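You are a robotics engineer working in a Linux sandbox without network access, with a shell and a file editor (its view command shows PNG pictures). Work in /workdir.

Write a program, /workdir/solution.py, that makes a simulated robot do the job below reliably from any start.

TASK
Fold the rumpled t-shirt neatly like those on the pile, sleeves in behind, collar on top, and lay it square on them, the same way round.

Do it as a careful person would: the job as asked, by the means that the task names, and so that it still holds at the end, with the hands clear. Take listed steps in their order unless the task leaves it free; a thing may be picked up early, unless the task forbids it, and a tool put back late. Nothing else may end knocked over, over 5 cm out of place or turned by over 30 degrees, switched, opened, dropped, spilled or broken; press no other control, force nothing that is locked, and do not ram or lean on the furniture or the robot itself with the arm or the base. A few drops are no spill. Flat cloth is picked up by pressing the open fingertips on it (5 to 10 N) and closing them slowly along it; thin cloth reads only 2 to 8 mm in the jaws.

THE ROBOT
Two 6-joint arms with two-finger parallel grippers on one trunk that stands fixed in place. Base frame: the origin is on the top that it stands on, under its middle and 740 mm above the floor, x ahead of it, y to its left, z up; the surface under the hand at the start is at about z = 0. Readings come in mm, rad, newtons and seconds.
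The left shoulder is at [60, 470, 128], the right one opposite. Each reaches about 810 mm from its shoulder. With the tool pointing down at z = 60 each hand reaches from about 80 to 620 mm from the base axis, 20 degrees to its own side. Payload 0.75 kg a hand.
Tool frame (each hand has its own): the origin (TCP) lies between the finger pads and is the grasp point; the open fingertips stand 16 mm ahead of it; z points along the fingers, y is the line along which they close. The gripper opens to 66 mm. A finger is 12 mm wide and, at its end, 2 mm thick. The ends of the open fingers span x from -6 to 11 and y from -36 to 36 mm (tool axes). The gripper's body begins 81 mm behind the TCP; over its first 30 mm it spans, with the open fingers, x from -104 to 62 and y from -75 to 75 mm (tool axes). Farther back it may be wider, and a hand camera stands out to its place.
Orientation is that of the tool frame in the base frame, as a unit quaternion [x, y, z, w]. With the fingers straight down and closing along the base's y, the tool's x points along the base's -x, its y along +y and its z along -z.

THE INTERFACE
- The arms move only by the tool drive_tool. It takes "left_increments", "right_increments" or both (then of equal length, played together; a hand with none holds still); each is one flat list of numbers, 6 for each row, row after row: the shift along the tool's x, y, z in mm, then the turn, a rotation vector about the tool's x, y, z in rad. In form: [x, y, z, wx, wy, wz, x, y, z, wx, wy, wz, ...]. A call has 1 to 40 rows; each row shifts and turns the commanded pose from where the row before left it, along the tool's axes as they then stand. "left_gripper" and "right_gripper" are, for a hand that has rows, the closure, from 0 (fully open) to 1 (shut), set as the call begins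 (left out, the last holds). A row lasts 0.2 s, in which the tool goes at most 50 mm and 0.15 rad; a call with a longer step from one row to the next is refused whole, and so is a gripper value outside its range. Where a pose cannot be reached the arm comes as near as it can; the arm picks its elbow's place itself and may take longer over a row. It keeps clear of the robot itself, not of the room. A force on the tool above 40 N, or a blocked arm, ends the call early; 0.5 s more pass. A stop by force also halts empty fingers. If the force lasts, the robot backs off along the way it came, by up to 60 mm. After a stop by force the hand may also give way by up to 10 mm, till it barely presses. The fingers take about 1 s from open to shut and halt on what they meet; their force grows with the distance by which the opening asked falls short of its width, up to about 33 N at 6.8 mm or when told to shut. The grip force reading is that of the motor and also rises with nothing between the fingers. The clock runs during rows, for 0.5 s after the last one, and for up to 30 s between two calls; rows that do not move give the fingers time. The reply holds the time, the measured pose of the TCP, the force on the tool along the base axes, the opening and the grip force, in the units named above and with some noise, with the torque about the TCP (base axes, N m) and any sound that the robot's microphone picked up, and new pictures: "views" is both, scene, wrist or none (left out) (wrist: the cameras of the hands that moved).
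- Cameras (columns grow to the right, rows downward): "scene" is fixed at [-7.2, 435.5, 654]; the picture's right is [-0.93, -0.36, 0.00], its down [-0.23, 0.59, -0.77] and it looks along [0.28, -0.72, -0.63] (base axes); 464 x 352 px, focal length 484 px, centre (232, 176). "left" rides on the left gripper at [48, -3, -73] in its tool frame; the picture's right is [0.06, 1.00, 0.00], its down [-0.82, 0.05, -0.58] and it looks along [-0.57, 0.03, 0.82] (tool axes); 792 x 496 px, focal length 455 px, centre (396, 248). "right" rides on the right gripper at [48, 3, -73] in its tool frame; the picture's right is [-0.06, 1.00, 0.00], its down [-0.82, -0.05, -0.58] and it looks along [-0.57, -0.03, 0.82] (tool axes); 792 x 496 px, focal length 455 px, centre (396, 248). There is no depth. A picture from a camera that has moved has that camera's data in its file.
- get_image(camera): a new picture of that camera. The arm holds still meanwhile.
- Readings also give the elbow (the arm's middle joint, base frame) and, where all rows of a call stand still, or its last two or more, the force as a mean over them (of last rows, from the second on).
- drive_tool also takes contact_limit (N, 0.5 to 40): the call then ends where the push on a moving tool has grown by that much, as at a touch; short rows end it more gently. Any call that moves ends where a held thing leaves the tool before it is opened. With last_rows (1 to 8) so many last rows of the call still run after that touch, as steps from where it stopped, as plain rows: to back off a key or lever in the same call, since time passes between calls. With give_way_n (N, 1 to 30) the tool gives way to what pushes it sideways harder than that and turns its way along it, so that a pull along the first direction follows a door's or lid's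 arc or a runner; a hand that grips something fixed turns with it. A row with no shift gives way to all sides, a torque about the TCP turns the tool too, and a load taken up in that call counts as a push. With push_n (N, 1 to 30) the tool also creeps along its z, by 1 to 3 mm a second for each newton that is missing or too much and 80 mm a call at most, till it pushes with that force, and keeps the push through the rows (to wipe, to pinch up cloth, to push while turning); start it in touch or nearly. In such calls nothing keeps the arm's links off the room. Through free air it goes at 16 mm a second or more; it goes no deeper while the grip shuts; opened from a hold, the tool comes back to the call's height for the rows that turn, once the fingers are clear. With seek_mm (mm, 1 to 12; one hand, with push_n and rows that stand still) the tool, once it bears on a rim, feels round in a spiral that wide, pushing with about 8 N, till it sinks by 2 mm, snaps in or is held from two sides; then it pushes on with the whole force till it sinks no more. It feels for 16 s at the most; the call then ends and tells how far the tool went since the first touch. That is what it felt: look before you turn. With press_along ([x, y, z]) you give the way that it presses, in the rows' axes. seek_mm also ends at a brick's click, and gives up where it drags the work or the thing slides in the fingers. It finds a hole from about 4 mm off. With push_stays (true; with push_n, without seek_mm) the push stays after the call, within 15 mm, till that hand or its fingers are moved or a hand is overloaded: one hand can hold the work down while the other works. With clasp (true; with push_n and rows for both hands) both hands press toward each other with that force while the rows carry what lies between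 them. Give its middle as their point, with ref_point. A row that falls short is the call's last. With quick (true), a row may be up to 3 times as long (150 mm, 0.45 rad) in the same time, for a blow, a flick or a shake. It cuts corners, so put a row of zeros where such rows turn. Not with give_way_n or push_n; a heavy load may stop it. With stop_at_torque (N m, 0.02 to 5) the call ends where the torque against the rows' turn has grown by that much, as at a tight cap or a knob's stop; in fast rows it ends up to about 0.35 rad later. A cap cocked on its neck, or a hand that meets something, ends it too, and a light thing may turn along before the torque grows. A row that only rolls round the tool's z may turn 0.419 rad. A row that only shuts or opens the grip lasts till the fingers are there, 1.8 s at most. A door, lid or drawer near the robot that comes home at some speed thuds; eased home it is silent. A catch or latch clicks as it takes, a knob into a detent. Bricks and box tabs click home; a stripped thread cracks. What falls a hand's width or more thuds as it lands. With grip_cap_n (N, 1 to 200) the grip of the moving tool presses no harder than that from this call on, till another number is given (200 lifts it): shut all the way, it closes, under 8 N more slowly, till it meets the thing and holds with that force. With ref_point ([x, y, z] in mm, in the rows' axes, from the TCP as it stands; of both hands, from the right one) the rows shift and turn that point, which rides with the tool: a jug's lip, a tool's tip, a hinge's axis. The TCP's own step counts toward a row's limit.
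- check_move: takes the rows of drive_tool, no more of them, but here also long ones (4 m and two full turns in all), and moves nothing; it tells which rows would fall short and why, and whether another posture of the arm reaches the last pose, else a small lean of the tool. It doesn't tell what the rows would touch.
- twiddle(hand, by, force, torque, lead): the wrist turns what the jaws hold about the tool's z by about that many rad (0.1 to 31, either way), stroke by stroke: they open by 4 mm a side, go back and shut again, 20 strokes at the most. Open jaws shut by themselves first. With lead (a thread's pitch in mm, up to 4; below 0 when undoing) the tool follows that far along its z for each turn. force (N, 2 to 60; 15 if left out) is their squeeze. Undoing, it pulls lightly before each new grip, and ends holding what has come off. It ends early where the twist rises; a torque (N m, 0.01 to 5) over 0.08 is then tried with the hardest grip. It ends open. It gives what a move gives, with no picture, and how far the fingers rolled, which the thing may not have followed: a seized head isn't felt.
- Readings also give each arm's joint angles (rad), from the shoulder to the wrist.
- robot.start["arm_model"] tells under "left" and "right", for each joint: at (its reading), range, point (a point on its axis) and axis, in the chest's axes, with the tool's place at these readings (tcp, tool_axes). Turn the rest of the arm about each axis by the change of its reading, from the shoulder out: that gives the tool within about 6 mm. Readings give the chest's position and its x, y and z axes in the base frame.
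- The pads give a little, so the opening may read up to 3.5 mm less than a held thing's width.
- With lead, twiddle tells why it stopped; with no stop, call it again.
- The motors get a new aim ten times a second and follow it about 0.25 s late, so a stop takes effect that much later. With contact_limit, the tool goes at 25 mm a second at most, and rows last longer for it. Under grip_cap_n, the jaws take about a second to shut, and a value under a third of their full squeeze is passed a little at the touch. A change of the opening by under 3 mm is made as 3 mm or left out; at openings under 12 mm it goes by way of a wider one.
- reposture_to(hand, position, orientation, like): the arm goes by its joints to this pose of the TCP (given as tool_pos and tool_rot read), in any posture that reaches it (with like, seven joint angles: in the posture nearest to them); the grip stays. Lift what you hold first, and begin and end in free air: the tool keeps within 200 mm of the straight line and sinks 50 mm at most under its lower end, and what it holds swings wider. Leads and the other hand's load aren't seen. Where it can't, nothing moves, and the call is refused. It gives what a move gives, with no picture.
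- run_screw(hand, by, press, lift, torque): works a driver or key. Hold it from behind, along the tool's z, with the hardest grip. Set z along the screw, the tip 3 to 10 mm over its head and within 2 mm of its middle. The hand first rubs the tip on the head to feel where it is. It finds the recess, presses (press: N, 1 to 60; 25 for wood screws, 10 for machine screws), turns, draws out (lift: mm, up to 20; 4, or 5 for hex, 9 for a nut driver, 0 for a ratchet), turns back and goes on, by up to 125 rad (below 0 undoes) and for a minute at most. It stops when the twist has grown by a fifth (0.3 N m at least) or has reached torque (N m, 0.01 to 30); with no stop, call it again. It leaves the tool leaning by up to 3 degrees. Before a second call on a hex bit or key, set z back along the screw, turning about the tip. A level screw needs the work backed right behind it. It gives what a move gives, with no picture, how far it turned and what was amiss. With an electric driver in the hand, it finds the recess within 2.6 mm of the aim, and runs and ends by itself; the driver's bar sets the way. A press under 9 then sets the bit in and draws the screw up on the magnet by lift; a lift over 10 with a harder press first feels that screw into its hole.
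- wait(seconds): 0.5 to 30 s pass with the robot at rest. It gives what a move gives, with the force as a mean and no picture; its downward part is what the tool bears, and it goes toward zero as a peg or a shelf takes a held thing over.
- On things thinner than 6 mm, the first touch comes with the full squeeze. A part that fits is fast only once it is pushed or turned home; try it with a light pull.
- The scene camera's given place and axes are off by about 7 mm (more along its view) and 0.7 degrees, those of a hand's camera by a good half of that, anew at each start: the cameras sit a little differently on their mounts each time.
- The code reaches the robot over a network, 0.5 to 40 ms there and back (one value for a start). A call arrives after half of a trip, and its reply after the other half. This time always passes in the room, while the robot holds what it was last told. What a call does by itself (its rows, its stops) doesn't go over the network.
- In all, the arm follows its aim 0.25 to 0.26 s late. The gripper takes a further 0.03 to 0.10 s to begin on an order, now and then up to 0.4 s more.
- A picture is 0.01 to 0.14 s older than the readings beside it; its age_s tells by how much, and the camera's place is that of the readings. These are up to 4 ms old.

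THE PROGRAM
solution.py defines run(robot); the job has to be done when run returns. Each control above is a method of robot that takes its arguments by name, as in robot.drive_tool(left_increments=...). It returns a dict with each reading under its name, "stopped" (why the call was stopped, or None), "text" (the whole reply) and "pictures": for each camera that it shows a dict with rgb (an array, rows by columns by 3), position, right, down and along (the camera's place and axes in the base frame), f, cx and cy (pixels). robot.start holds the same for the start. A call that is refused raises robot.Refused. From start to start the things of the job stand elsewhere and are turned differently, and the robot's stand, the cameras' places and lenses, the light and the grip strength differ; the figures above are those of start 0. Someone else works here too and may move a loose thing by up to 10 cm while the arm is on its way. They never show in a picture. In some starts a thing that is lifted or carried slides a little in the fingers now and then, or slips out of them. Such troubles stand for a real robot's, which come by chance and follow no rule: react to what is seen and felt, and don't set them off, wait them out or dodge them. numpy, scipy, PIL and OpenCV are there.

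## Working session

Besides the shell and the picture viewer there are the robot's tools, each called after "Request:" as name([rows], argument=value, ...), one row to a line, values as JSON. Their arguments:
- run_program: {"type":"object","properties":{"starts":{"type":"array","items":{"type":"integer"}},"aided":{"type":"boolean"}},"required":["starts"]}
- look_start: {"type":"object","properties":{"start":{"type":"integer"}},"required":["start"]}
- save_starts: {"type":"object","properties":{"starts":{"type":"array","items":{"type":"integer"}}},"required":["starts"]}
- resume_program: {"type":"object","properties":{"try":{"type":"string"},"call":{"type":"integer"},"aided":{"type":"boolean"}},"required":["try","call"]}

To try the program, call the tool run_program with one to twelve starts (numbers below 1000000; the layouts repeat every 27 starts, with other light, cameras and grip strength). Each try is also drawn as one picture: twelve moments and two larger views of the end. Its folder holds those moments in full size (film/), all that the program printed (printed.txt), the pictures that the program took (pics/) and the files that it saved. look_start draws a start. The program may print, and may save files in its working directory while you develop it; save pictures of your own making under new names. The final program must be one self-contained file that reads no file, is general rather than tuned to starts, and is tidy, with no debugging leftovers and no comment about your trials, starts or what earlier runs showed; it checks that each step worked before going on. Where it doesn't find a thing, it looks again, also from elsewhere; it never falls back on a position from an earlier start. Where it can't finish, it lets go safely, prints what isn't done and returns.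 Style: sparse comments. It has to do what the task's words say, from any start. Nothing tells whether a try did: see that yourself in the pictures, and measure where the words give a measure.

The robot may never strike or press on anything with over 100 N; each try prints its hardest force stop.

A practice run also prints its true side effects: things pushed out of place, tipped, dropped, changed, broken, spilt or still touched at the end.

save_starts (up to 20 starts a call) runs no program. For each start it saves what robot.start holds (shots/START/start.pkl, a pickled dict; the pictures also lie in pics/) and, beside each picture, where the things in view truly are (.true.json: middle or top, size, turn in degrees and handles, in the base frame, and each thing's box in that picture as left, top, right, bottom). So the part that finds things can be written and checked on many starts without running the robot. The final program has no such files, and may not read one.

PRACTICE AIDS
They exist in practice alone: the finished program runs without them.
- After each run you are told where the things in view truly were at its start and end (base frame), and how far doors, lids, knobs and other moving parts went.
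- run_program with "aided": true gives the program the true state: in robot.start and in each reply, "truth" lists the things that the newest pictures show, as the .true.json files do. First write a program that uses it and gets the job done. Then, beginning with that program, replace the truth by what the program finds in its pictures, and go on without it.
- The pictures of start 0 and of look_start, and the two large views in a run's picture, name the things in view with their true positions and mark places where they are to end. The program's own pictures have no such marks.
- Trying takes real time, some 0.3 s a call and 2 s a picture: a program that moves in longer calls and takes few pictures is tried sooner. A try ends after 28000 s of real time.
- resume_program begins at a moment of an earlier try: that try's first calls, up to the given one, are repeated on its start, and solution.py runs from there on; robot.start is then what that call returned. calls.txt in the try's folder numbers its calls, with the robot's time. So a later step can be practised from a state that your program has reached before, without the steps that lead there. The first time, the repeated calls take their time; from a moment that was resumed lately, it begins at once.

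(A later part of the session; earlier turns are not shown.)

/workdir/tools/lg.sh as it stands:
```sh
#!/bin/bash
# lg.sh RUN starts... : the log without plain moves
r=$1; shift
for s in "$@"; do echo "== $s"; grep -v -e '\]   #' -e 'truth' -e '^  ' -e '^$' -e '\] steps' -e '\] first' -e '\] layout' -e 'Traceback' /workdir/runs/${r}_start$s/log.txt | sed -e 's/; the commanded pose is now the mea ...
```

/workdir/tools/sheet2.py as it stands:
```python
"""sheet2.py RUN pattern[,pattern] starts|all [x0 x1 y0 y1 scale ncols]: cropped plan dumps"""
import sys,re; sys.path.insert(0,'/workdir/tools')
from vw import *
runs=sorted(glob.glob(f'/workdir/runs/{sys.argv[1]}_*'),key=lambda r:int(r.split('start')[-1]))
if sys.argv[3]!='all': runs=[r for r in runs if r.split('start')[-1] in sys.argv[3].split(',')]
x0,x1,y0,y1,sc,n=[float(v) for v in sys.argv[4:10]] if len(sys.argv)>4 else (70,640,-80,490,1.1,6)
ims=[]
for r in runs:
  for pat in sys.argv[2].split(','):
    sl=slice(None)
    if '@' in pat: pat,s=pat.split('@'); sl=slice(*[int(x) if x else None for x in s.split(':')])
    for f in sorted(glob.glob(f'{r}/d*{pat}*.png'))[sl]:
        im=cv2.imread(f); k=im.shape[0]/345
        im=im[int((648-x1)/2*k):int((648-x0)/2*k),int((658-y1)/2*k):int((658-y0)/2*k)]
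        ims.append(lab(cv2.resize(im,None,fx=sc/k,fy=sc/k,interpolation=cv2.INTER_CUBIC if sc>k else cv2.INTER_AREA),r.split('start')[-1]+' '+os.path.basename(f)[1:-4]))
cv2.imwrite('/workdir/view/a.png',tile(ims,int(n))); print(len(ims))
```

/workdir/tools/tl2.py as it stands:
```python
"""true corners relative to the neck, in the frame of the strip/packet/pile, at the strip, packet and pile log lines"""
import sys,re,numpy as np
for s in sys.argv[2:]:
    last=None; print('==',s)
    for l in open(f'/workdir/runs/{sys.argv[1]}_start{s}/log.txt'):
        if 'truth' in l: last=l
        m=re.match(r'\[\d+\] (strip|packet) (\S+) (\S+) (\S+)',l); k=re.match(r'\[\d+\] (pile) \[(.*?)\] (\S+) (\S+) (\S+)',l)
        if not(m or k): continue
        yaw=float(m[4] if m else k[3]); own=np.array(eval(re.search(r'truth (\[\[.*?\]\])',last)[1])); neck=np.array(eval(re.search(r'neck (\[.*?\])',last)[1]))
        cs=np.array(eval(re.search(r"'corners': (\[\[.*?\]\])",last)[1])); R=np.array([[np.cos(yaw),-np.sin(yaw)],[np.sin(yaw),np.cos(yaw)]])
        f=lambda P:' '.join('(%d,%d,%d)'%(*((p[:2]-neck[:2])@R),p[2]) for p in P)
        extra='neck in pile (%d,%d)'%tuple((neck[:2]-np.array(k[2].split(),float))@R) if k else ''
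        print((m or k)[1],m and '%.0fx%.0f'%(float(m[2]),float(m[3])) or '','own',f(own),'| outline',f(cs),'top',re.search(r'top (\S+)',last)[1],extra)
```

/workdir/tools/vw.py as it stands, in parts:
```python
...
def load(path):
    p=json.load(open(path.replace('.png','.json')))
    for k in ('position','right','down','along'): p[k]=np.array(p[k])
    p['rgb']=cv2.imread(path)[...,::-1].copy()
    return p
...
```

```bash
cd /workdir && python3 tools/sheet2.py 023 line,half,strip,turned,packet 12,13,14,16,21 70 640 -120 490 1.2 5; cp view/a.png view/a1.png; python3 tools/sheet2.py 023 done all 20 420 -460 -60 2.0 5; W=170 tools/lg.sh 023 12 13; python3 tools/tl2.py 023 12 13 14 16 21
```

```text
25
7
== 12
[15] shirt 0.27 51.78 420.67 263.77 -0.18 73.79 27.88 False True False
[37] span 450.39
[54] look 3.06 [257. 307. 589.] [241. -14. 576.] ['RRBLL', 'BBBRR', 'BBBBL', 'RBBBL', 'RBBBB']
[58] shirt 0.65 3.42 369.28 170.71 -2.3 73.16 163.12 False False True
[58] lay flat (221, 142) 292.57 -0.93 1.0
[81] look 3.06 [257. 307. 589.] [241. -14. 576.] ['RRBLL', 'BBBRR', 'BBBBL', 'RBBBL', 'RBBBB']
[86] shirt 0.88 2.36 385.53 254.53 1.63 66.66 38.82 True True True
[86] lay flat (120, 133) 358 -0.06 -1
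[109] look 3.06 [257. 307. 589.] [241. -14. 576.] ['RRBLL', 'BBBRR', 'BBBBL', 'RBBBL', 'RBBBB']
[113] shirt 1.04 1.54 430.92 304.22 1.61 13.36 11.36 True True False
[113] line 374.03
[113] lay flat (np.float64(99.04545454545455), np.float64(87.04545454545455)) 376 0.0 -1
[137] look 3.06 [257. 307. 589.] [241. -14. 576.] ['RRBLL', 'BBBRR', 'BBBBL', 'RBBBL', 'RBBBB']
[141] flap left 148.19 crooked 2.8
[141] flap right 52.63 crooked 2.8
[160] look 3.18 [285. 182. 590.] [191. -28. 577.] ['BBBBB', 'BBBBR', 'BBBBB', 'BBBBB', 'BBBBR']
[164] rows [183, 183, 182, 181, 181, 177, 175, 173, 172, 170, 168, 167, 166, 165]
[164] strip 423.65 175.67 1.63 [331.4681967  215.34952979]
[186] look 3.01 [193. 110. 590.] [239. -76. 582.] ['RRRBB', 'RBBBB', 'BBBBB', 'BBBBB', 'BBLL ']
[191] rows [182, 183, 182, 181, 179, 177, 173, 171, 170, 169, 168, 167, 166, 166]
[191] strip 418.82 174.06 2.81 [335.60689915 103.3158723 ]
[212] look 3.21 [315. 128. 587.] [287. -86. 579.] ['BBBBB', 'BBBBB', 'BBBBB', 'BBBBB', 'BBBBR']
[214] rows [190, 191, 191, 194, 195, 197, 199, 202, 204, 206, 207, 207, 206, 203]
[214] VARY slant 0.1
[214] VARY inset 12
[214] packet 210.31 202.52 -0.33 along 50.16 outer 100.89 -100.29 lower 84.43 -95.71
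[214] lay from -81.16 to 50.16
[238] look 3.16 [202.  45. 585.] [ 126. -230.  584.] ['BBBRR', 'BBBRB', 'BBBBB', 'BBBBB', 'RBBBB']
[243] pile [ 207.24346837 -275.98170168] -0.19 217.4 180.09 37.0
== 13
[15] shirt 0.28 62.33 366.88 194.59 -0.04 91.81 110.55 False False True
[41] span 446.17
[61] look 3.05 [281. 238. 589.] [253. -62. 578.] ['LBBBR', 'LBBBR', 'RBBBL', 'RBBBB', 'RRBBR']
[66] shirt 0.71 4.56 387.86 150.4 -2.23 84.19 163.28 False False True
[66] lay flat (221, 142) 300.33 -0.98 1.0
[86] look 3.05 [281. 238. 589.] [253. -62. 578.] ['LBBBR', 'LBBBR', 'RBBBL', 'RBBBB', 'RRBBR']
[90] shirt 0.93 3.32 396.67 279.87 1.69 41.9 40.04 True True True
[90] lay flat (120, 133) 358 -0.12 -1
[114] look 3.05 [281. 238. 589.] [253. -62. 578.] ['LBBBR', 'LBBBR', 'RBBBL', 'RBBBB', 'RRBBR']
[118] shirt 1.03 1.51 433.63 280.48 1.58 17.71 26.49 True True False
[118] line 374.66
[118] lay flat (np.float64(99.5), np.float64(87.5)) 376 0.06 -1
[138] !!#48 n30 L[268, 400, 42] w2.0 Fz-0.7 R[275, 1, 21] w2.8 Fz-1.4  {'left hand ou': "row 28 (row 28: the arm would meet the robot's body; short by 12.0 mm and 0.017 r
[138] !!#49 n2 L[268, 400, 42] w2.0 Fz-0.7 R[262, 3, 22] w2.8 Fz-1.1  {'left hand ou': "row 1 (row 1: the arm would meet the robot's body; short by 22.0 mm and 0.122 rad)
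[141] look 3.05 [281. 238. 589.] [253. -62. 578.] ['LBBBR', 'LBBBR', 'RBBBL', 'RBBBB', 'RRBBR']
[146] flap left 100.42 crooked 2.22
[146] flap right 57.83 crooked 2.22
[165] look 3.18 [370. 255. 591.] [221. -35. 576.] ['BBBBB', 'BBRRR', 'BBBBB', 'BBBBB', 'BBBBB']
[169] rows [160, 168, 172, 175, 176, 177, 177, 178, 177, 175, 175, 174, 176, 176]
[169] strip 421.8 177.52 1.52 [360.62621227 203.88951671]
[190] look 2.99 [216. 223. 591.] [ 250. -125.  584.] ['BBRRR', 'BBBBR', 'BBBBB', 'BBBLB', 'BBR L']
[195] rows [173, 182, 183, 183, 182, 182, 181, 182, 180, 176, 175, 176, 171, 171]
[195] strip 417.0 182.25 2.82 [330.90142482 106.0340337 ]
[215] look 3.22 [356. 154. 586.] [342.   4. 483.] ['BBBBB', 'BBBBB', 'BBBBB', 'BBBBR', 'BBBBR']
[217] rows [194, 192, 193, 194, 201, 203, 201, 202, 204, 205, 203, 201, 194, 191]
[217] VARY slant 0.22
[217] VARY inset 12
[217] packet 209.71 202.61 -0.35 along 49.86 outer 97.01 -93.21 lower 88.63 -88.83
[217] lay from -80.86 to 49.86
[240] !!#90 n1 L[280, -173, 86] w39.6 Fz-2.3 R[233, -335, 89] w39.6 Fz3.1  {'left hand ou': 'row 1 (row 1: the arm is stretched; short by 0.0 mm and 0.07 rad)'}
[241] look 3.19 [188.  53. 585.] [ 201. -181.  586.] ['BRRRB', 'BBBBB', 'BBBBB', 'BBBBB', 'BBBBB']
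[246] pile [ 228.02735633 -234.75183907] -0.4 216.0 181.0 37.0
== 12
strip 424x176 own (-430,-39,24) (-411,37,16) (-92,-37,13) (-103,79,24) | outline (13,-52,2) (-1,89,7) (-418,101,8) (-429,-74,10) top 31.0 
strip 419x174 own (-421,-41,22) (-399,30,20) (-83,-42,12) (-100,72,23) | outline (2,-74,12) (3,83,6) (-403,99,4) (-421,-79,12) top 26.0 
packet 210x203 own (-6,33,12) (-23,-35,13) (-94,-42,16) (-150,21,5) | outline (-203,83,13) (-203,-90,24) (-7,-98,38) (-1,75,20) top 49.0 
pile  own (0,37,48) (-31,-49,50) (-93,-67,70) (-133,0,46) | outline (-190,69,55) (-192,-104,56) (-4,-115,64) (1,77,70) top 90.0 neck in pile (98,17)
== 13
strip 422x178 own (-420,-48,36) (-402,34,15) (-86,-47,7) (-101,-37,31) | outline (-8,88,5) (-415,76,2) (-418,-71,8) (0,-80,2) top 41.0 
strip 417x182 own (-415,-39,33) (-401,31,17) (-82,-55,8) (-100,-42,31) | outline (-1,-82,13) (-8,80,12) (-410,76,20) (-418,-89,2) top 37.0 
packet 210x203 own (-15,40,22) (-21,-38,9) (-99,-73,17) (-137,66,15) | outline (-205,82,21) (-198,-101,6) (-10,-95,36) (-6,78,15) top 61.0 
pile  own (-19,42,55) (-13,-51,50) (-88,-98,57) (-123,69,51) | outline (-196,79,53) (-182,-116,47) (3,-101,63) (-16,82,57) top 96.0 neck in pile (85,2)
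== 14
strip 427x182 own (-430,-47,23) (-412,34,10) (-69,-51,10) (-120,37,37) | outline (-6,95,11) (-420,88,11) (-430,-77,10) (-7,-80,6) top 37.0 
strip 424x187 own (-429,-58,16) (-395,35,19) (-60,-53,8) (-112,40,29) | outline (-9,-84,10) (-3,95,5) (-402,100,4) (-426,-90,10) top 33.0 
packet 213x204 own (-4,66,12) (-29,-33,10) (-78,-63,9) (-147,64,8) | outline (-203,93,19) (-204,-91,25) (-9,-96,35) (-7,98,8) top 50.0 
pile  own (-3,77,54) (-23,-41,50) (-69,-73,60) (-144,58,50) | outline (-200,78,58) (-186,-111,49) (8,-95,62) (-9,104,52) top 91.0 neck in pile (93,-8)
== 16
strip 423x174 own (-430,-53,24) (-414,30,15) (-71,-40,14) (-118,34,48) | outline (14,-53,2) (-7,95,9) (-417,90,5) (-427,-74,2) top 48.0 
strip 417x181 own (-427,-71,19) (-397,42,25) (-63,-41,13) (-116,33,44) | outline (5,-69,5) (0,91,10) (-403,99,2) (-421,-96,6) top 44.0 
packet 212x199 own (0,68,18) (-19,-47,14) (-88,-53,8) (-169,48,9) | outline (-197,85,18) (-203,-98,7) (-2,-93,32) (-3,95,2) top 50.0 
pile  own (1,71,48) (-12,-55,51) (-77,-62,52) (-156,65,50) | outline (-4,92,44) (-186,91,56) (-197,-96,47) (-15,-120,44) top 92.0 neck in pile (88,6)
== 21
strip 418x177 own (-425,-47,24) (-411,28,18) (-81,-43,16) (-109,63,30) | outline (-3,-73,9) (-7,87,15) (-417,83,9) (-423,-67,14) top 34.0 
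strip 422x175 own (-420,-44,17) (-409,27,18) (-76,-48,16) (-107,62,26) | outline (0,-76,6) (-3,85,8) (-416,84,8) (-417,-78,23) top 26.0 
packet 219x212 own (-24,27,14) (-25,-38,10) (-70,-76,9) (-111,25,9) | outline (-213,67,21) (-201,-120,11) (-9,-108,20) (-21,69,39) top 51.0 
pile  own (-25,53,48) (-28,-39,54) (-68,-80,55) (-110,47,50) | outline (-22,106,63) (-207,73,55) (-193,-114,45) (-10,-123,53) top 88.0 neck in pile (98,0)
```

View /workdir/view/a1.png

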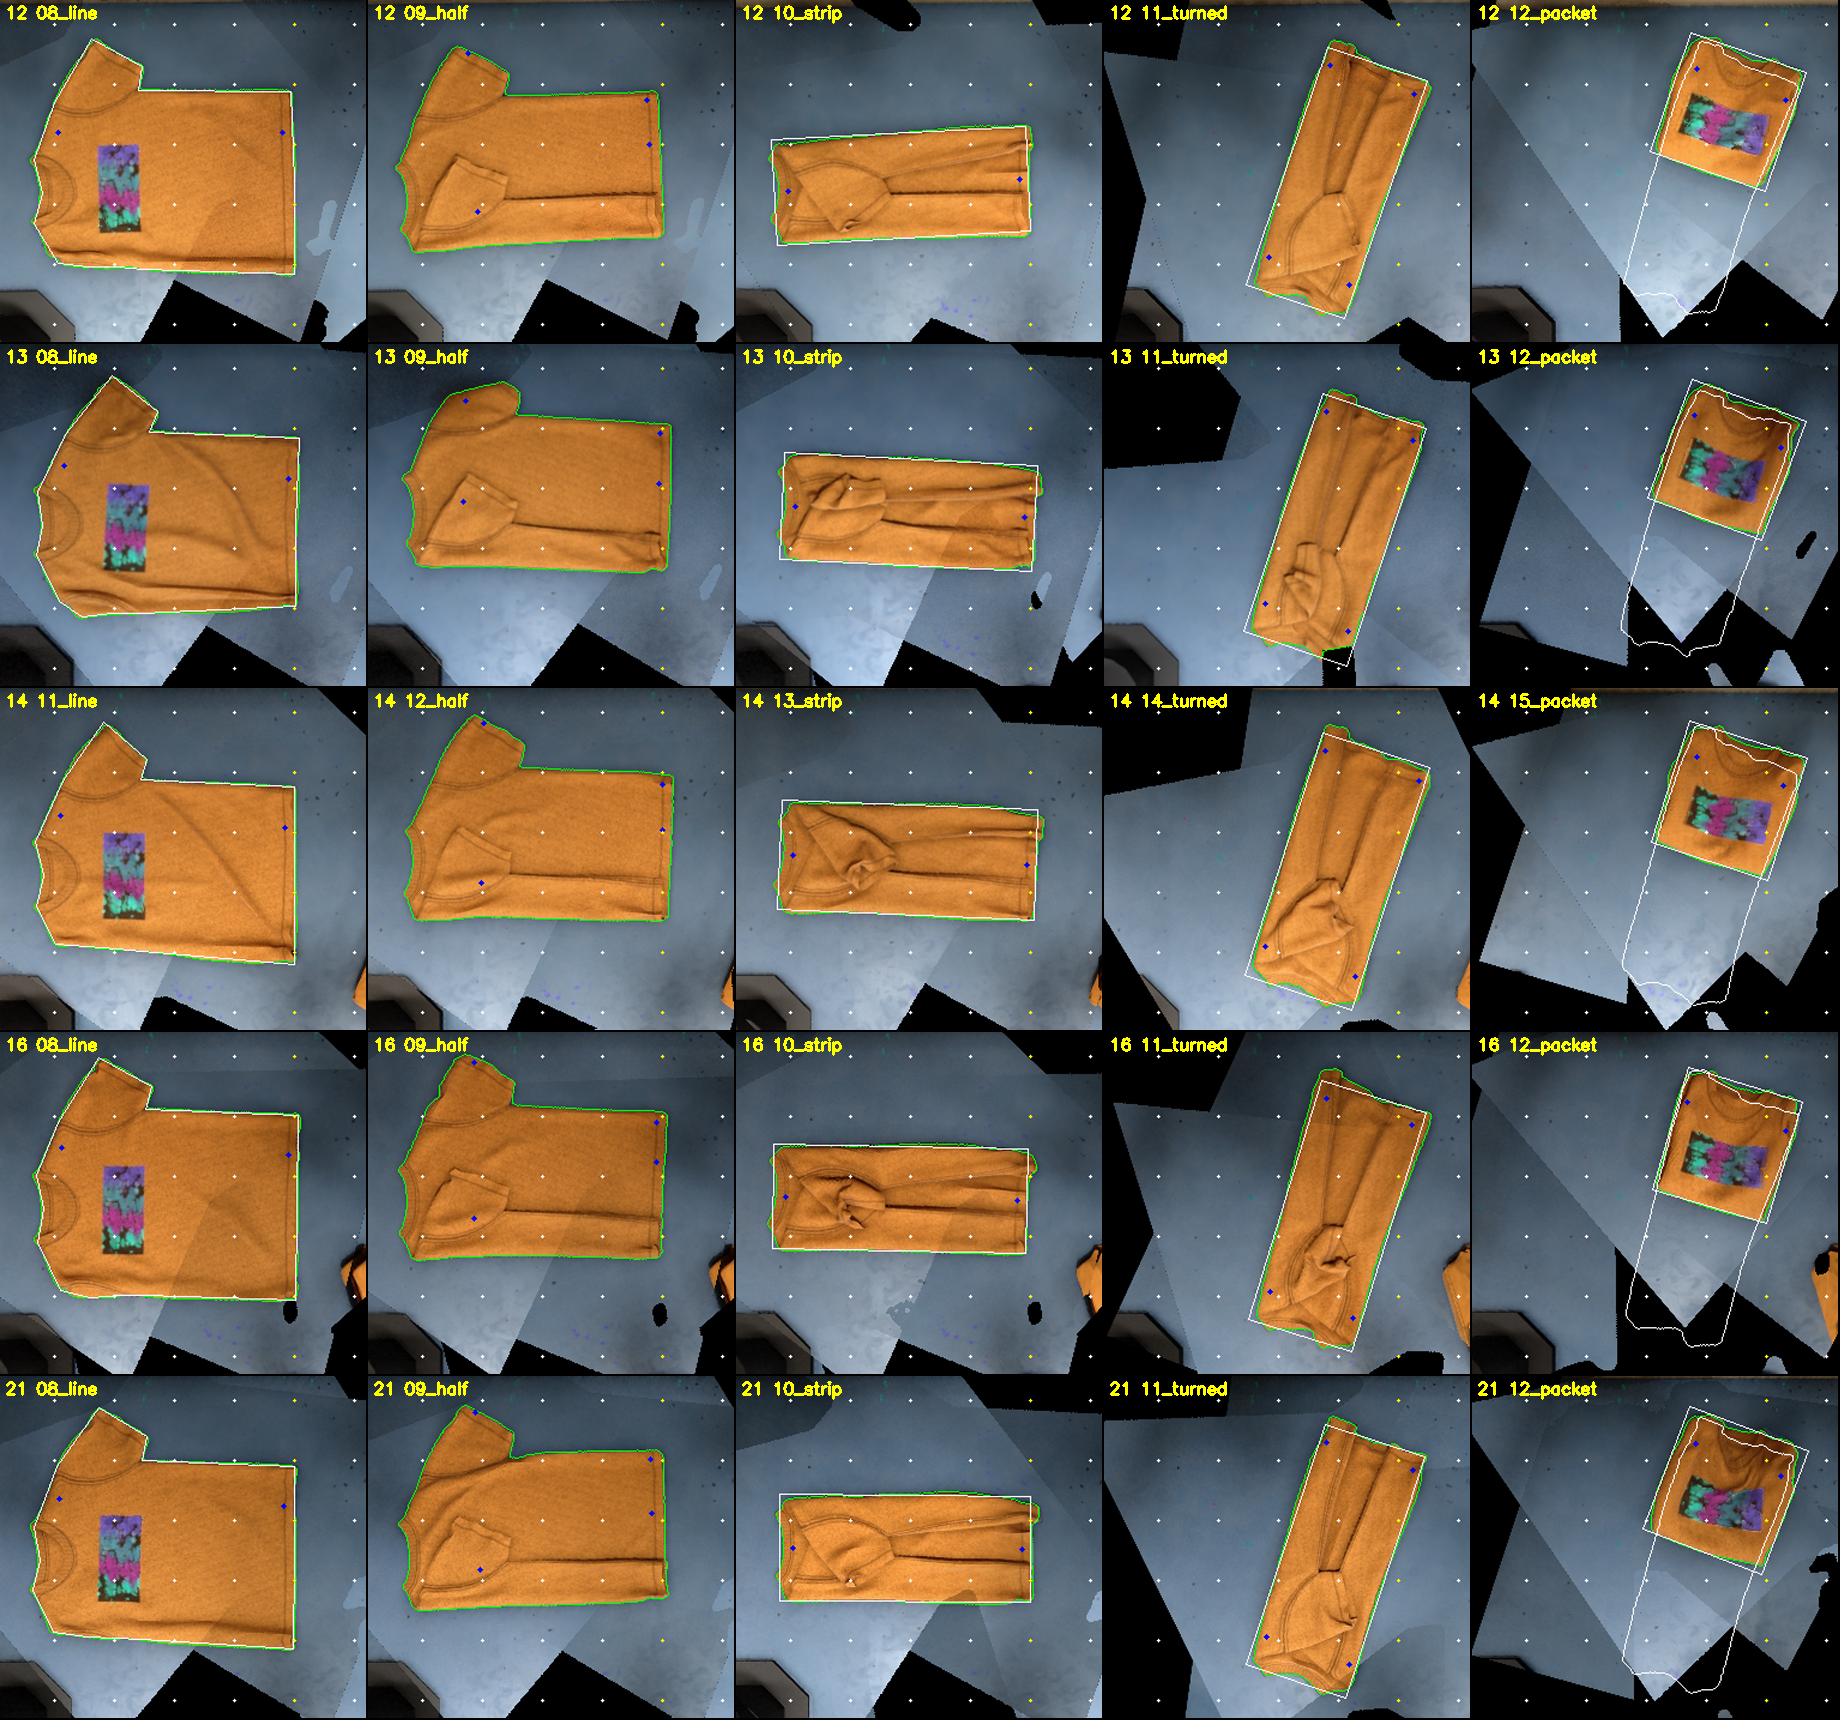

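View /workdir/view/a.png

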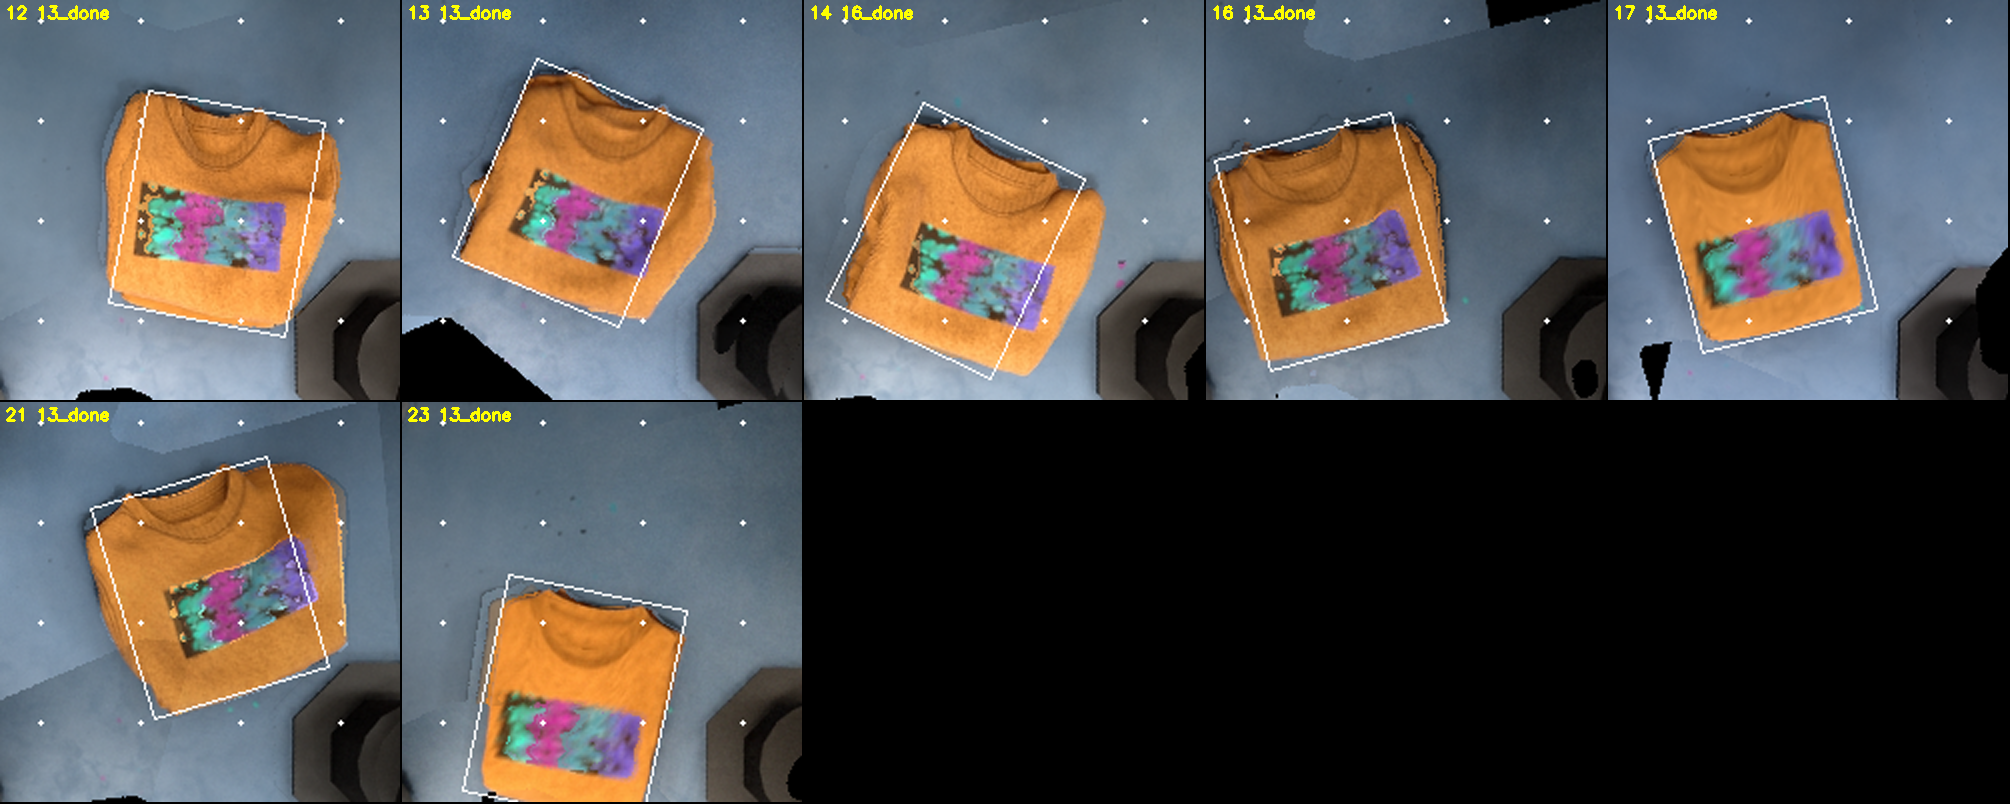

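View /workdir/start0/pics/000_scene.png

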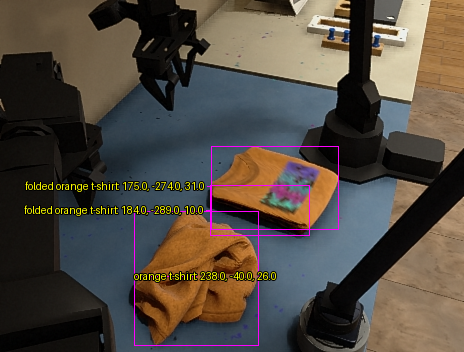

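```bash
cd /workdir && for s in 15 18 22 19 20; do grep -v -e '\]   #' -e truth -e '\] look' -e '\] steps' runs/023_start$s/log.txt | cut -c1-200 | tail -22; echo; done; python3 tools/sheet2.py 023 look,laid 15 70 640 -120 580 0.8 7; cp view/a.png view/a1.png;  python3 tools/sheet2.py 023 look 18,20,22 70 640 -120 580 0.8 7
```

```text
       ~~~~~~~~~~^^^^^^^^^^
  File "solution.py", line 853, in pinch
    self.travel({arm: pose_of(above[arm]) for arm in arms}, grip=1 - opening / 66)
    ~~~~~~~~~~~^^^^^^^^^^^^^^^^^^^^^^^^^^^^^^^^^^^^^^^^^^^^^^^^^^^^^^^^^^^^^^^^^^^
  File "solution.py", line 710, in travel
    return self.move({arm: best[1][arm] for arm in goals}, step=80, turn=0.25, quick=True, **options)
           ~~~~~~~~~^^^^^^^^^^^^^^^^^^^^^^^^^^^^^^^^^^^^^^^^^^^^^^^^^^^^^^^^^^^^^^^^^^^^^^^^^^^^^^^^^
  File "solution.py", line 264, in move
    return self.play({arm: resample(way, shares) + [way[-1]] * rest for arm, way in even.items()},
           ~~~~~~~~~^^^^^^^^^^^^^^^^^^^^^^^^^^^^^^^^^^^^^^^^^^^^^^^^^^^^^^^^^^^^^^^^^^^^^^^^^^^^^^
                     grip, touch, **options)
                     ^^^^^^^^^^^^^^^^^^^^^^^
  File "solution.py", line 1227, in _play
    r = _take(self, *a, **kw)
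  File "solution.py", line 279, in play
    reply = self.take(self.robot.drive_tool(**call))
                      ~~~~~~~~~~~~~~~~~~~~~^^^^^^^^
  File "solution.py", line 1184, in g
    if _now[0] > self.CAP: raise TimeUp()
                           ^^^^^^^^^^^^^^
<run_path>.TimeUp


    try: job.run()
         ~~~~~~~^^
  File "solution.py", line 1150, in run
    self.fold_first(self.spread(self.shirt()))
    ~~~~~~~~~~~~~~~^^^^^^^^^^^^^^^^^^^^^^^^^^^
  File "solution.py", line 1036, in fold_first
    return self.lay_flat((shoulder, hem), (upper, lower), 376, heading(shoulder - hem), -1, 0.6)
           ~~~~~~~~~~~~~^^^^^^^^^^^^^^^^^^^^^^^^^^^^^^^^^^^^^^^^^^^^^^^^^^^^^^^^^^^^^^^^^^^^^^^^
  File "solution.py", line 986, in lay_flat
    return self.handle(ways)
           ~~~~~~~~~~~^^^^^^
  File "solution.py", line 913, in handle
    steps = self.plan(ways)
  File "solution.py", line 837, in plan
    raise trouble
  File "solution.py", line 833, in plan
    path.append(settle(turned(step, rolls), path[-1][1]))
                ~~~~~~^^^^^^^^^^^^^^^^^^^^^^^^^^^^^^^^^^
  File "solution.py", line 219, in settle
    raise Trouble(" and ".join(f"the {arm.name} hand cannot get to {np.round(wanted[arm][:3])}" for arm in arms))
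<run_path>.Trouble: the left hand cannot get to [566. 391. 302.] and the right hand cannot get to [565.  15. 302.]


  File "solution.py", line 1026, in spread
    self.draw_out(mask, sides[0][1] if sides else None)
    ~~~~~~~~~~~~~^^^^^^^^^^^^^^^^^^^^^^^^^^^^^^^^^^^^^^
  File "solution.py", line 964, in draw_out
    return self.release() if self.carry(steps[1:]) else self.set_down()
           ~~~~~~~~~~~~^^
  File "solution.py", line 890, in release
    self.hold(arms, 1, grip=1 - opening / 66)
    ~~~~~~~~~^^^^^^^^^^^^^^^^^^^^^^^^^^^^^^^^
  File "solution.py", line 291, in hold
    return self.play({arm: [(arm.p, arm.R)] * (rows + 1) for arm in arms}, grip, True, **options)
           ~~~~~~~~~^^^^^^^^^^^^^^^^^^^^^^^^^^^^^^^^^^^^^^^^^^^^^^^^^^^^^^^^^^^^^^^^^^^^^^^^^^^^^
  File "solution.py", line 1227, in _play
    r = _take(self, *a, **kw)
  File "solution.py", line 279, in play
    reply = self.take(self.robot.drive_tool(**call))
                      ~~~~~~~~~~~~~~~~~~~~~^^^^^^^^
  File "solution.py", line 1184, in g
    if _now[0] > self.CAP: raise TimeUp()
                           ^^^^^^^^^^^^^^
<run_path>.TimeUp


[164] rows [164, 168, 166, 166, 164, 164, 162, 160, 158, 158, 156, 158, 158, 156]
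[164] strip 429.69 163.28 1.6 [330.2333608  216.65223935]
[179] missed ['left']
[200] rows [163, 167, 168, 168, 168, 166, 163, 160, 157, 157, 157, 158, 159, 160]
[200] strip 422.19 163.18 1.67 [331.87717847 215.75013535]
[200] ENDED Traceback (most recent call last):
  File "solution.py", line 1237, in run
    try: job.run()
         ~~~~~~~^^
  File "solution.py", line 1156, in run
    self.fold_across(under, strip)
    ~~~~~~~~~~~~~~~~^^^^^^^^^^^^^^
  File "solution.py", line 1112, in fold_across
    steps = self.plan(ways)
  File "solution.py", line 837, in plan
    raise trouble
  File "solution.py", line 825, in plan
    first = settle(turned(steps[0], rolls), level=True)
  File "solution.py", line 219, in settle
    raise Trouble(" and ".join(f"the {arm.name} hand cannot get to {np.round(wanted[arm][:3])}" for arm in arms))
<run_path>.Trouble: the left hand cannot get to [389. 378.   6.] and the right hand cannot get to [254. 365.   6.]


    ~~~~~~~~~~~~~~~~^^^^^^^^^^^^^^
  File "solution.py", line 1115, in fold_across
    ok = self.pinch(steps[0], 42, 10) and self.carry(steps[1:half], 30, views='scene') and self.carry(steps[half:], 25)
         ~~~~~~~~~~^^^^^^^^^^^^^^^^^^
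  File "solution.py", line 857, in pinch
    self.move({arm: [(p - 8 * R[:, 2], R)] for arm, (p, R) in poses.items()}, step=35)
    ~~~~~~~~~^^^^^^^^^^^^^^^^^^^^^^^^^^^^^^^^^^^^^^^^^^^^^^^^^^^^^^^^^^^^^^^^^^^^^^^^^
  File "solution.py", line 264, in move
    return self.play({arm: resample(way, shares) + [way[-1]] * rest for arm, way in even.items()},
           ~~~~~~~~~^^^^^^^^^^^^^^^^^^^^^^^^^^^^^^^^^^^^^^^^^^^^^^^^^^^^^^^^^^^^^^^^^^^^^^^^^^^^^^
                     grip, touch, **options)
                     ^^^^^^^^^^^^^^^^^^^^^^^
  File "solution.py", line 1227, in _play
    r = _take(self, *a, **kw)
  File "solution.py", line 279, in play
    reply = self.take(self.robot.drive_tool(**call))
                      ~~~~~~~~~~~~~~~~~~~~~^^^^^^^^
  File "solution.py", line 1184, in g
    if _now[0] > self.CAP: raise TimeUp()
                           ^^^^^^^^^^^^^^
<run_path>.TimeUp


14
18
```

View /workdir/view/a1.png

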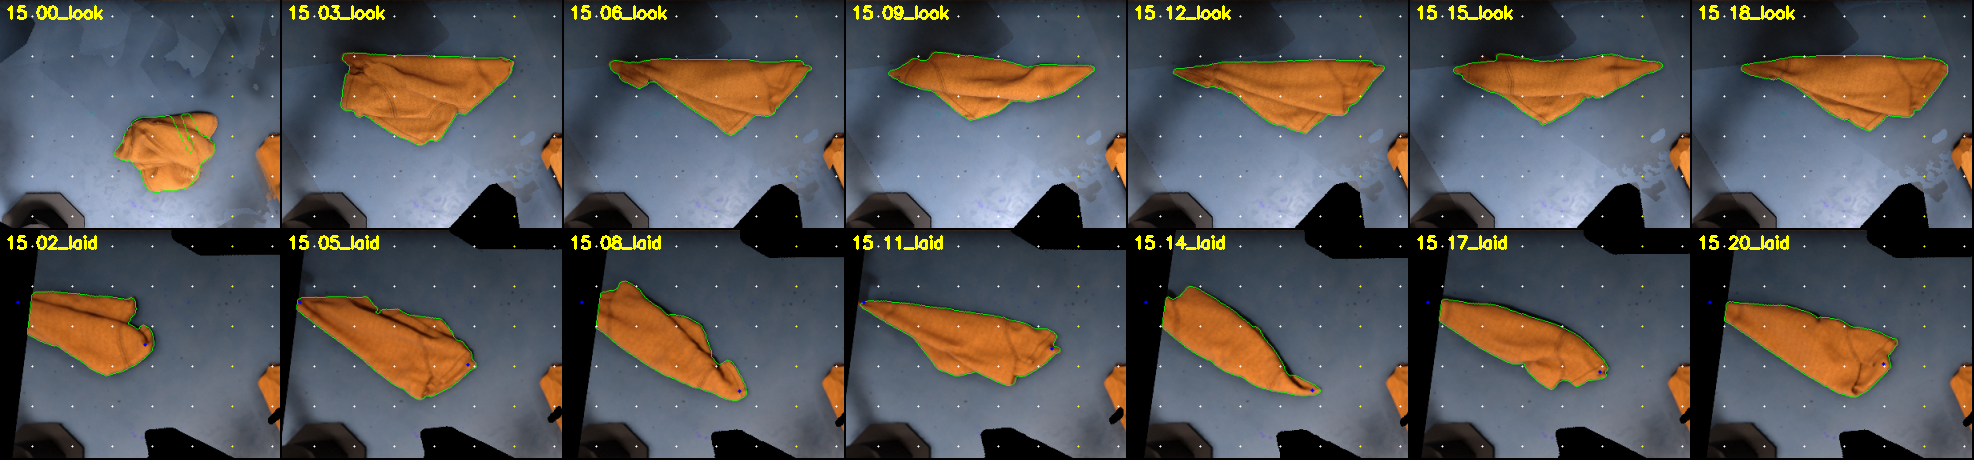

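View /workdir/view/a.png

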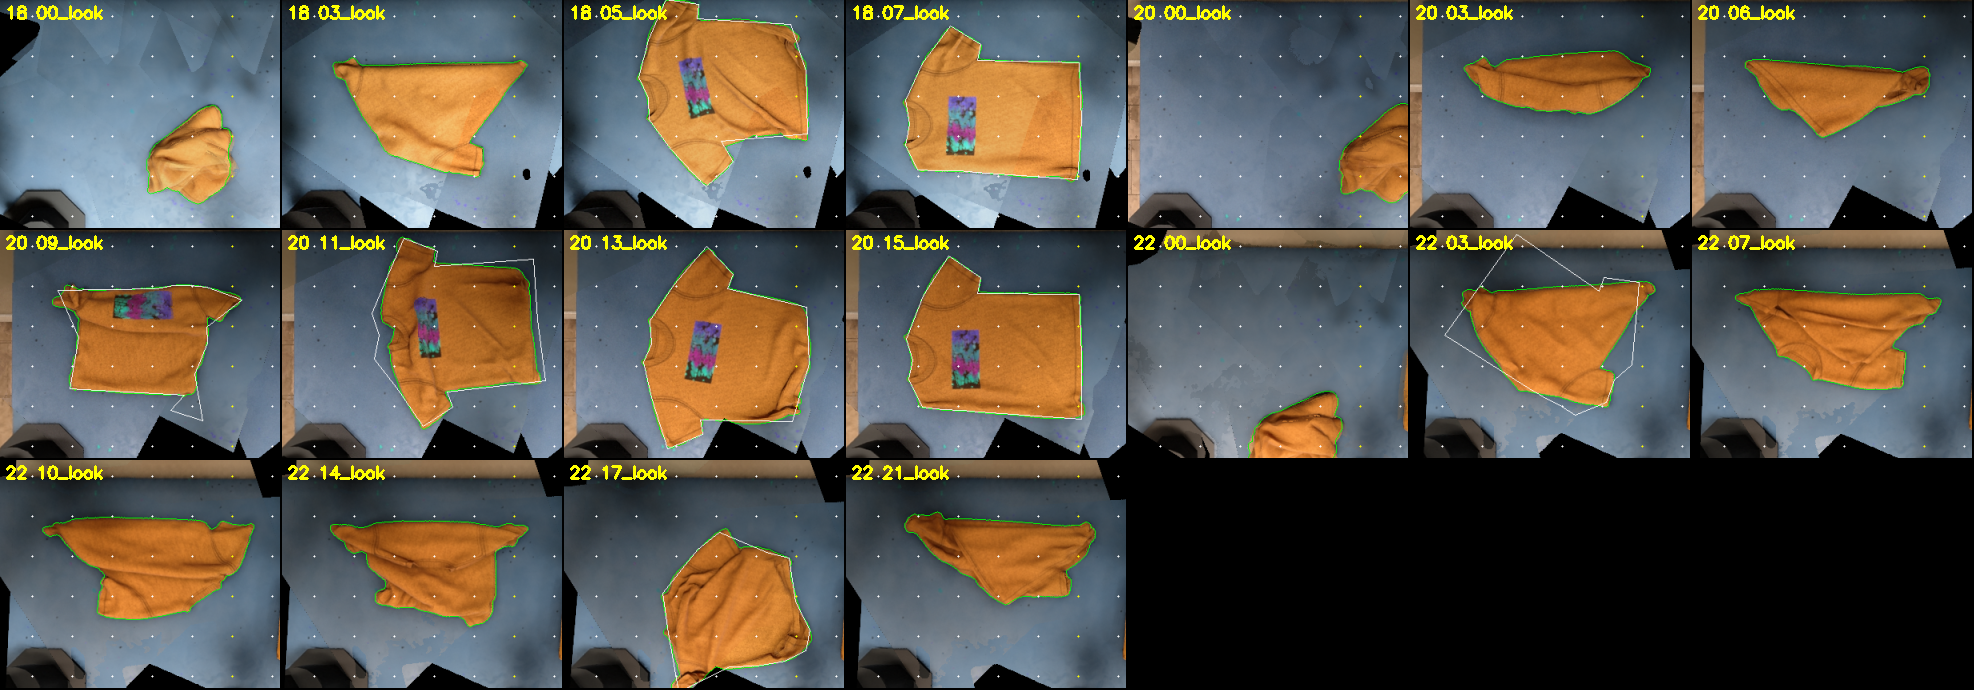

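```bash
cd /workdir && W=200 tools/lg.sh 023 22 20 | grep -v -e 'look' ; python3 - <<'E'
import pickle
for s in range(12,24):
    st=pickle.load(open(f'/workdir/runs/023_start{s}/state.pkl','rb')); print(s,round(st['wall']),{k:(v.round() if k=='centre' else round(v,2)) for k,v in st['pile'].items()})
E
```

```text
== 22
[15] shirt 0.28 65.22 425.63 308.86 -0.21 3.77 4.21 False False True
[42] span 443.49
[62] shirt 0.74 35.53 424.94 309.0 -2.19 0.48 0.54 False False True
[62] lay flat (221, 142) 298.76 -0.96 1.0
[62] no side hold the left hand cannot get to [ 85. 311. 466.] and the right hand cannot get to [124.  15. 466.]
[83] span 464.96
[106] shirt 0.63 8.33 376.2 201.83 -2.28 75.97 197.35 False False True
[127] span 490
[152] shirt 0.68 35.03 411.46 295.66 2.33 11.59 23.65 False True False
[152] lay flat (221, 142) 290.0 -2.54 -1.0
[152] no side hold the left hand cannot get to [269. 319.   0.] and the right hand cannot get to [464. 452.   0.]
[174] span 434.83
[198] shirt 0.6 34.49 407.05 258.33 -2.43 29.7 34.34 False False True
[198] lay flat (221, 142) 290.0 -2.36 -1.0
[198] no side hold the left hand cannot get to [302. 338.   0.] and the right hand cannot get to [475. 439.   0.]
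[198] lay flat (221, 142) 290.0 1.72 -1.0
[226] shirt 0.77 4.7 344.11 252.57 -1.21 63.01 99.51 False False True
[226] lay flat (221, 142) 305.0 -0.23 1.0
[226] no side hold the left hand cannot get to [ 85. 317. 466.] and the right hand cannot get to [124.  15. 466.]
[246] span 430.96
[266] shirt 0.51 61.2 424.61 309.89 -2.35 1.8 0.62 False True False
[288] span 416.24
<run_path>.TimeUp
== 20
[15] shirt 0.28 92.48 423.78 309.62 0.71 1.64 1.64 False True False
[38] span 430.29
[59] shirt 0.4 54.11 411.29 320.85 -2.51 70.12 37.3 False True False
[84] span 422.42
[103] shirt 0.39 69.3 424.37 311.35 2.51 1.6 1.75 False False True
[124] span 433.98
[152] shirt 0.71 12.42 404.45 248.18 -1.46 71.45 71.45 True True False
[152] lay flat (221, 142) 290.0 1.75 1.0
[181] shirt 0.87 15.17 418.58 304.28 1.67 6.41 6.41 True True True
[181] lay flat (221, 142) 298.06 -0.09 -1.0
[205] shirt 0.98 3.08 386.23 287.25 1.42 37.47 29.75 True True True
[205] lay flat (120, 133) 358 0.15 -1
[231] shirt 1.05 1.68 431.74 312.4 1.59 18.24 14.71 True True False
[231] line 378.01
[231] lay flat (np.float64(99.0), np.float64(87.0)) 376 0.01 -1
[250] !!#93 n29 L[256, 392, 41] w4.0 Fz-1.2 R[276, 16, 23] w2.3 Fz-2.5  {'left hand ou': "row 27 (row 27: the arm would meet the robot's body; short by 4.0 mm and 0.0 rad)"}
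[251] !!#94 n2 L[252, 391, 40] w4.0 Fz-1.7 R[259, 18, 24] w2.3 Fz-2.4  {'left hand ou': "row 1 (row 1: the arm would meet the robot's body; short by 15.0 mm and 0.105 rad)"}
[258] flap left 144.71 crooked 2.56
[258] flap right 54.76 crooked 2.56
[277] rows [152, 160, 162, 164, 166, 170, 170, 170, 170, 168, 168, 170, 172, 174]
[277] strip 425.22 171.18 1.55 [345.70936568 210.16385937]
[300] rows [163, 169, 167, 166, 167, 168, 169, 168, 168, 167, 168, 166, 170, 169]
[300] strip 422.57 169.62 2.82 [331.31031836 104.2903749 ]
<run_path>.TimeUp
12 640 {'centre': array([ 207., -276.]), 'yaw': -0.19, 'length': np.float64(217.4), 'width': np.float64(180.09), 'top': 37.0}
13 648 {'centre': array([ 228., -235.]), 'yaw': -0.4, 'length': np.float64(216.0), 'width': np.float64(181.0), 'top': 37.0}
14 642 {'centre': array([ 181., -211.]), 'yaw': -0.44, 'length': np.float64(220.0), 'width': np.float64(180.09), 'top': 37.0}
15 642 {'centre': array([ 211., -180.]), 'yaw': 0.36, 'length': np.float64(221.4), 'width': np.float64(182.0), 'top': 37.0}
16 648 {'centre': array([ 179., -184.]), 'yaw': 0.26, 'length': np.float64(217.2), 'width': np.float64(182.0), 'top': 37.0}
17 646 {'centre': array([ 196., -215.]), 'yaw': 0.25, 'length': np.float64(218.0), 'width': np.float64(180.0), 'top': 37.0}
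18 648 {'centre': array([ 246., -284.]), 'yaw': -0.3, 'length': np.float64(221.8), 'width': np.float64(181.92), 'top': 37.0}
19 638 {'centre': array([ 250., -209.]), 'yaw': 0.08, 'length': np.float64(212.6), 'width': np.float64(158.0), 'top': 37.0}
20 638 {'centre': array([ 248., -274.]), 'yaw': 0.4, 'length': np.float64(219.0), 'width': np.float64(180.0), 'top': 37.0}
21 646 {'centre': array([ 236., -269.]), 'yaw': 0.29, 'length': np.float64(219.4), 'width': np.float64(182.0), 'top': 34.0}
22 596 {'centre': array([ 233., -202.]), 'yaw': -0.12, 'length': np.float64(218.4), 'width': np.float64(180.0), 'top': 37.0}
23 644 {'centre': array([ 122., -232.]), 'yaw': -0.21, 'length': np.float64(220.8), 'width': np.float64(181.94), 'top': 37.0}
```

```bash
cd /workdir && cat tools/t_pile.py tools/t_print.py tools/vw.py | head -120; ls runs/023_start19 runs/023_start19/pics | head -70; cat runs/023_start19/pics/*right.json | head -c 600
```

```text
import pickle,time,os,json
exec(''.join(open(f'/workdir/src/{n}.py').read() for n in ('motion','vision','debug')))
np.set_printoptions(precision=1,suppress=True,linewidth=200)
os.chdir('/workdir/view'); os.system('rm -f d*_*.png')
for s in range(12):
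    st,log=pickle.load(open(f'/workdir/runs/007_start{s}/log.pkl','rb'))
    arms={h:Arm(h,st) for h in('left','right')}; t=time.time()
    views=[View(st['pictures']['scene'])]
    for k in (0,1,2,5,7,15,16,17,20,22):
        h,r,p=log[k]; arms[h].read(r); views.append(View(p,arms[h]))
    for a in arms.values(): a.fingers=find_fingers([v for v in views if v.arm is a])
    for v in views: v.sort()
    n=calibrate(views,list(arms.values()))
    wall=find_wall(views); t=time.time()
    pile=find_pile(views,wall); tr=[t for l in log for t in l[1]['truth'] if 'size' in t and t['centre'][2]>25][0]
    print(s,round(time.time()-t,1),wall,pile.local(tr['centre'][:2]),round(np.degrees(pile.yaw)-90-tr['yaw'],1),round(pile.length),round(pile.width),pile.top)
    m,u=footprint(views,4,wall-10); m=blobs(grown(grown(m&~filled(pile.corners(12)),-3),3))[0]
    c=GRID[m].mean(0); p,a=tip_toward(m,lambda e:np.linalg.norm(e-c,axis=1))
    dump(str(s),views,m,[p],[pile.corners()],z=pile.top)
import sys,json,glob,pickle; sys.path.insert(0,'/workdir/tools')
from vw import *
ns={}; exec(open('/workdir/solution.py').read(),ns); globals().update(ns)
ims=[]
for st in sys.argv[2].split(','):
    run=f'/workdir/runs/{sys.argv[1]}_start{st}'
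    fs=sorted(glob.glob(run+'/pics/*_left.png'))[5:]
    for f in fs:
        def V(f):
            j=json.load(open(f[:-4]+'.json')); j['rgb']=cv2.imread(f)[...,::-1]; return View(j)
        h=Hands.__new__(Hands); h.views=[V(f)]; h.wall=600; h.pile=Slab((200,-330),0,229,189,42); m=h.shirt()
        if m is None: continue
        im=np.ascontiguousarray(h.views[0].plan(h.views[0].rgb,4).astype(np.uint8)[...,::-1]); im[grown(m,1)&~m]=(0,255,0)
        if h.print is not None: im[grown(h.print,1)&~h.print]=(255,255,255)
        s=Shirt(m); c=((s.corners-ORIGIN)/CELL)[:,::-1].astype(np.int32)
        if s.misfit<14: cv2.polylines(im,[c],True,(255,0,0))
        ims.append(lab(im[::-1,::-1][:320,60:400].copy(),f'{st} {s.cover:.2f} {s.misfit:.1f} {h.print is not None}'))
cv2.imwrite('/workdir/view/a.png',tile(ims,5))
import numpy as np, cv2, json, pickle, glob, os
def load(path):
    p=json.load(open(path.replace('.png','.json')))
    for k in ('position','right','down','along'): p[k]=np.array(p[k])
    p['rgb']=cv2.imread(path)[...,::-1].copy()
    return p
def project(p,P):
    d=np.asarray(P,float)-p['position']; z=d@p['along']
    return np.stack([p['cx']+p['f']*(d@p['right'])/z,p['cy']+p['f']*(d@p['down'])/z],-1),z
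def top(p,z=0,xr=(-100,700),yr=(-650,750),s=2.,grid=True):
    X,Y=np.meshgrid(np.arange(xr[1],xr[0],-s),np.arange(yr[1],yr[0],-s),indexing='ij')
    uv,d=project(p,np.stack([X,Y,np.full_like(X,z)],-1)); uv[d<1]=-9
    im=cv2.remap(p['rgb'][...,::-1],uv[...,0].astype('f4')-.5,uv[...,1].astype('f4')-.5,cv2.INTER_CUBIC)
    if grid:
        for x in range(int(np.ceil(xr[0]/100))*100,int(xr[1]),100):
            for y in range(int(np.ceil(yr[0]/100))*100,int(yr[1]),100):
                cv2.drawMarker(im,(int((yr[1]-y)/s),int((xr[1]-x)/s)),(255,255,255) if x and y else (0,255,255),0,5)
    return im
def tile(ims,n):
    ims=list(ims)
    h=max(i.shape[0] for i in ims); w=max(i.shape[1] for i in ims)
    ims=[cv2.copyMakeBorder(i,0,h-i.shape[0]+2,0,w-i.shape[1]+2,0) for i in ims]
    while len(ims)%n: ims.append(ims[0]*0)
    return np.vstack([np.hstack(ims[i:i+n]) for i in range(0,len(ims),n)])
def lab(im,t):
    im=np.ascontiguousarray(im); cv2.putText(im,str(t),(5,18),0,0.55,(0,255,255),2); return im
runs/023_start19:
calls.txt
d00_look.png
d01_tip.png
d02_laid.png
d03_look.png
d04_side.png
d05_look.png
d06_shoulder.png
d07_look.png
d08_line.png
d09_half.png
d10_strip.png
d11_turned.png
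film
film.png
log.txt
m00_look.png
m01_tip.png
m02_laid.png
m03_look.png
m05_look.png
m07_look.png
m08_line.png
m09_half.png
m10_strip.png
m11_turned.png
pics
printed.txt
solution.py
state.pkl

runs/023_start19/pics:
000_left.json
000_left.png
000_right.json
000_right.png
000_scene.json
000_scene.png
002_left.json
002_left.png
002_right.json
002_right.png
004_left.json
004_left.png
004_right.json
004_right.png
005_left.json
005_left.png
005_right.json
005_right.png
007_left.json
007_left.png
007_right.json
007_right.png
009_left.json
009_left.png
009_right.json
009_right.png
020_right.json
020_right.png
032_left.json
032_left.png
032_right.json
032_right.png
044_left.json
044_left.png
044_right.json
044_right.png
057_left.json
{"position": [348.8, -467.5, 279.5], "right": [0.0569, 0.9983, 0.0001], "down": [0.822, -0.0469, 0.5676], "along": [0.5667, -0.0322, -0.8232], "f": 454.9, "cx": 396.0, "cy": 248.0, "age_s": 0.054}{"position": [181.6, -146.9, 606.1], "right": [0.9514, -0.2821, 0.1237], "down": [-0.2706, -0.9573, -0.102], "along": [0.1472, 0.0635, -0.987], "f": 454.9, "cx": 396.0, "cy": 248.0, "age_s": 0.035}{"position": [264.4, -245.4, 603.4], "right": [0.7916, -0.6027, 0.1006], "down": [-0.6085, -0.7926, 0.0392], "along": [0.056, -0.0923, -0.9941], "f": 454.9, "cx": 396.0, "cy": 248.0, "age_s": 0.031}{"positio
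```

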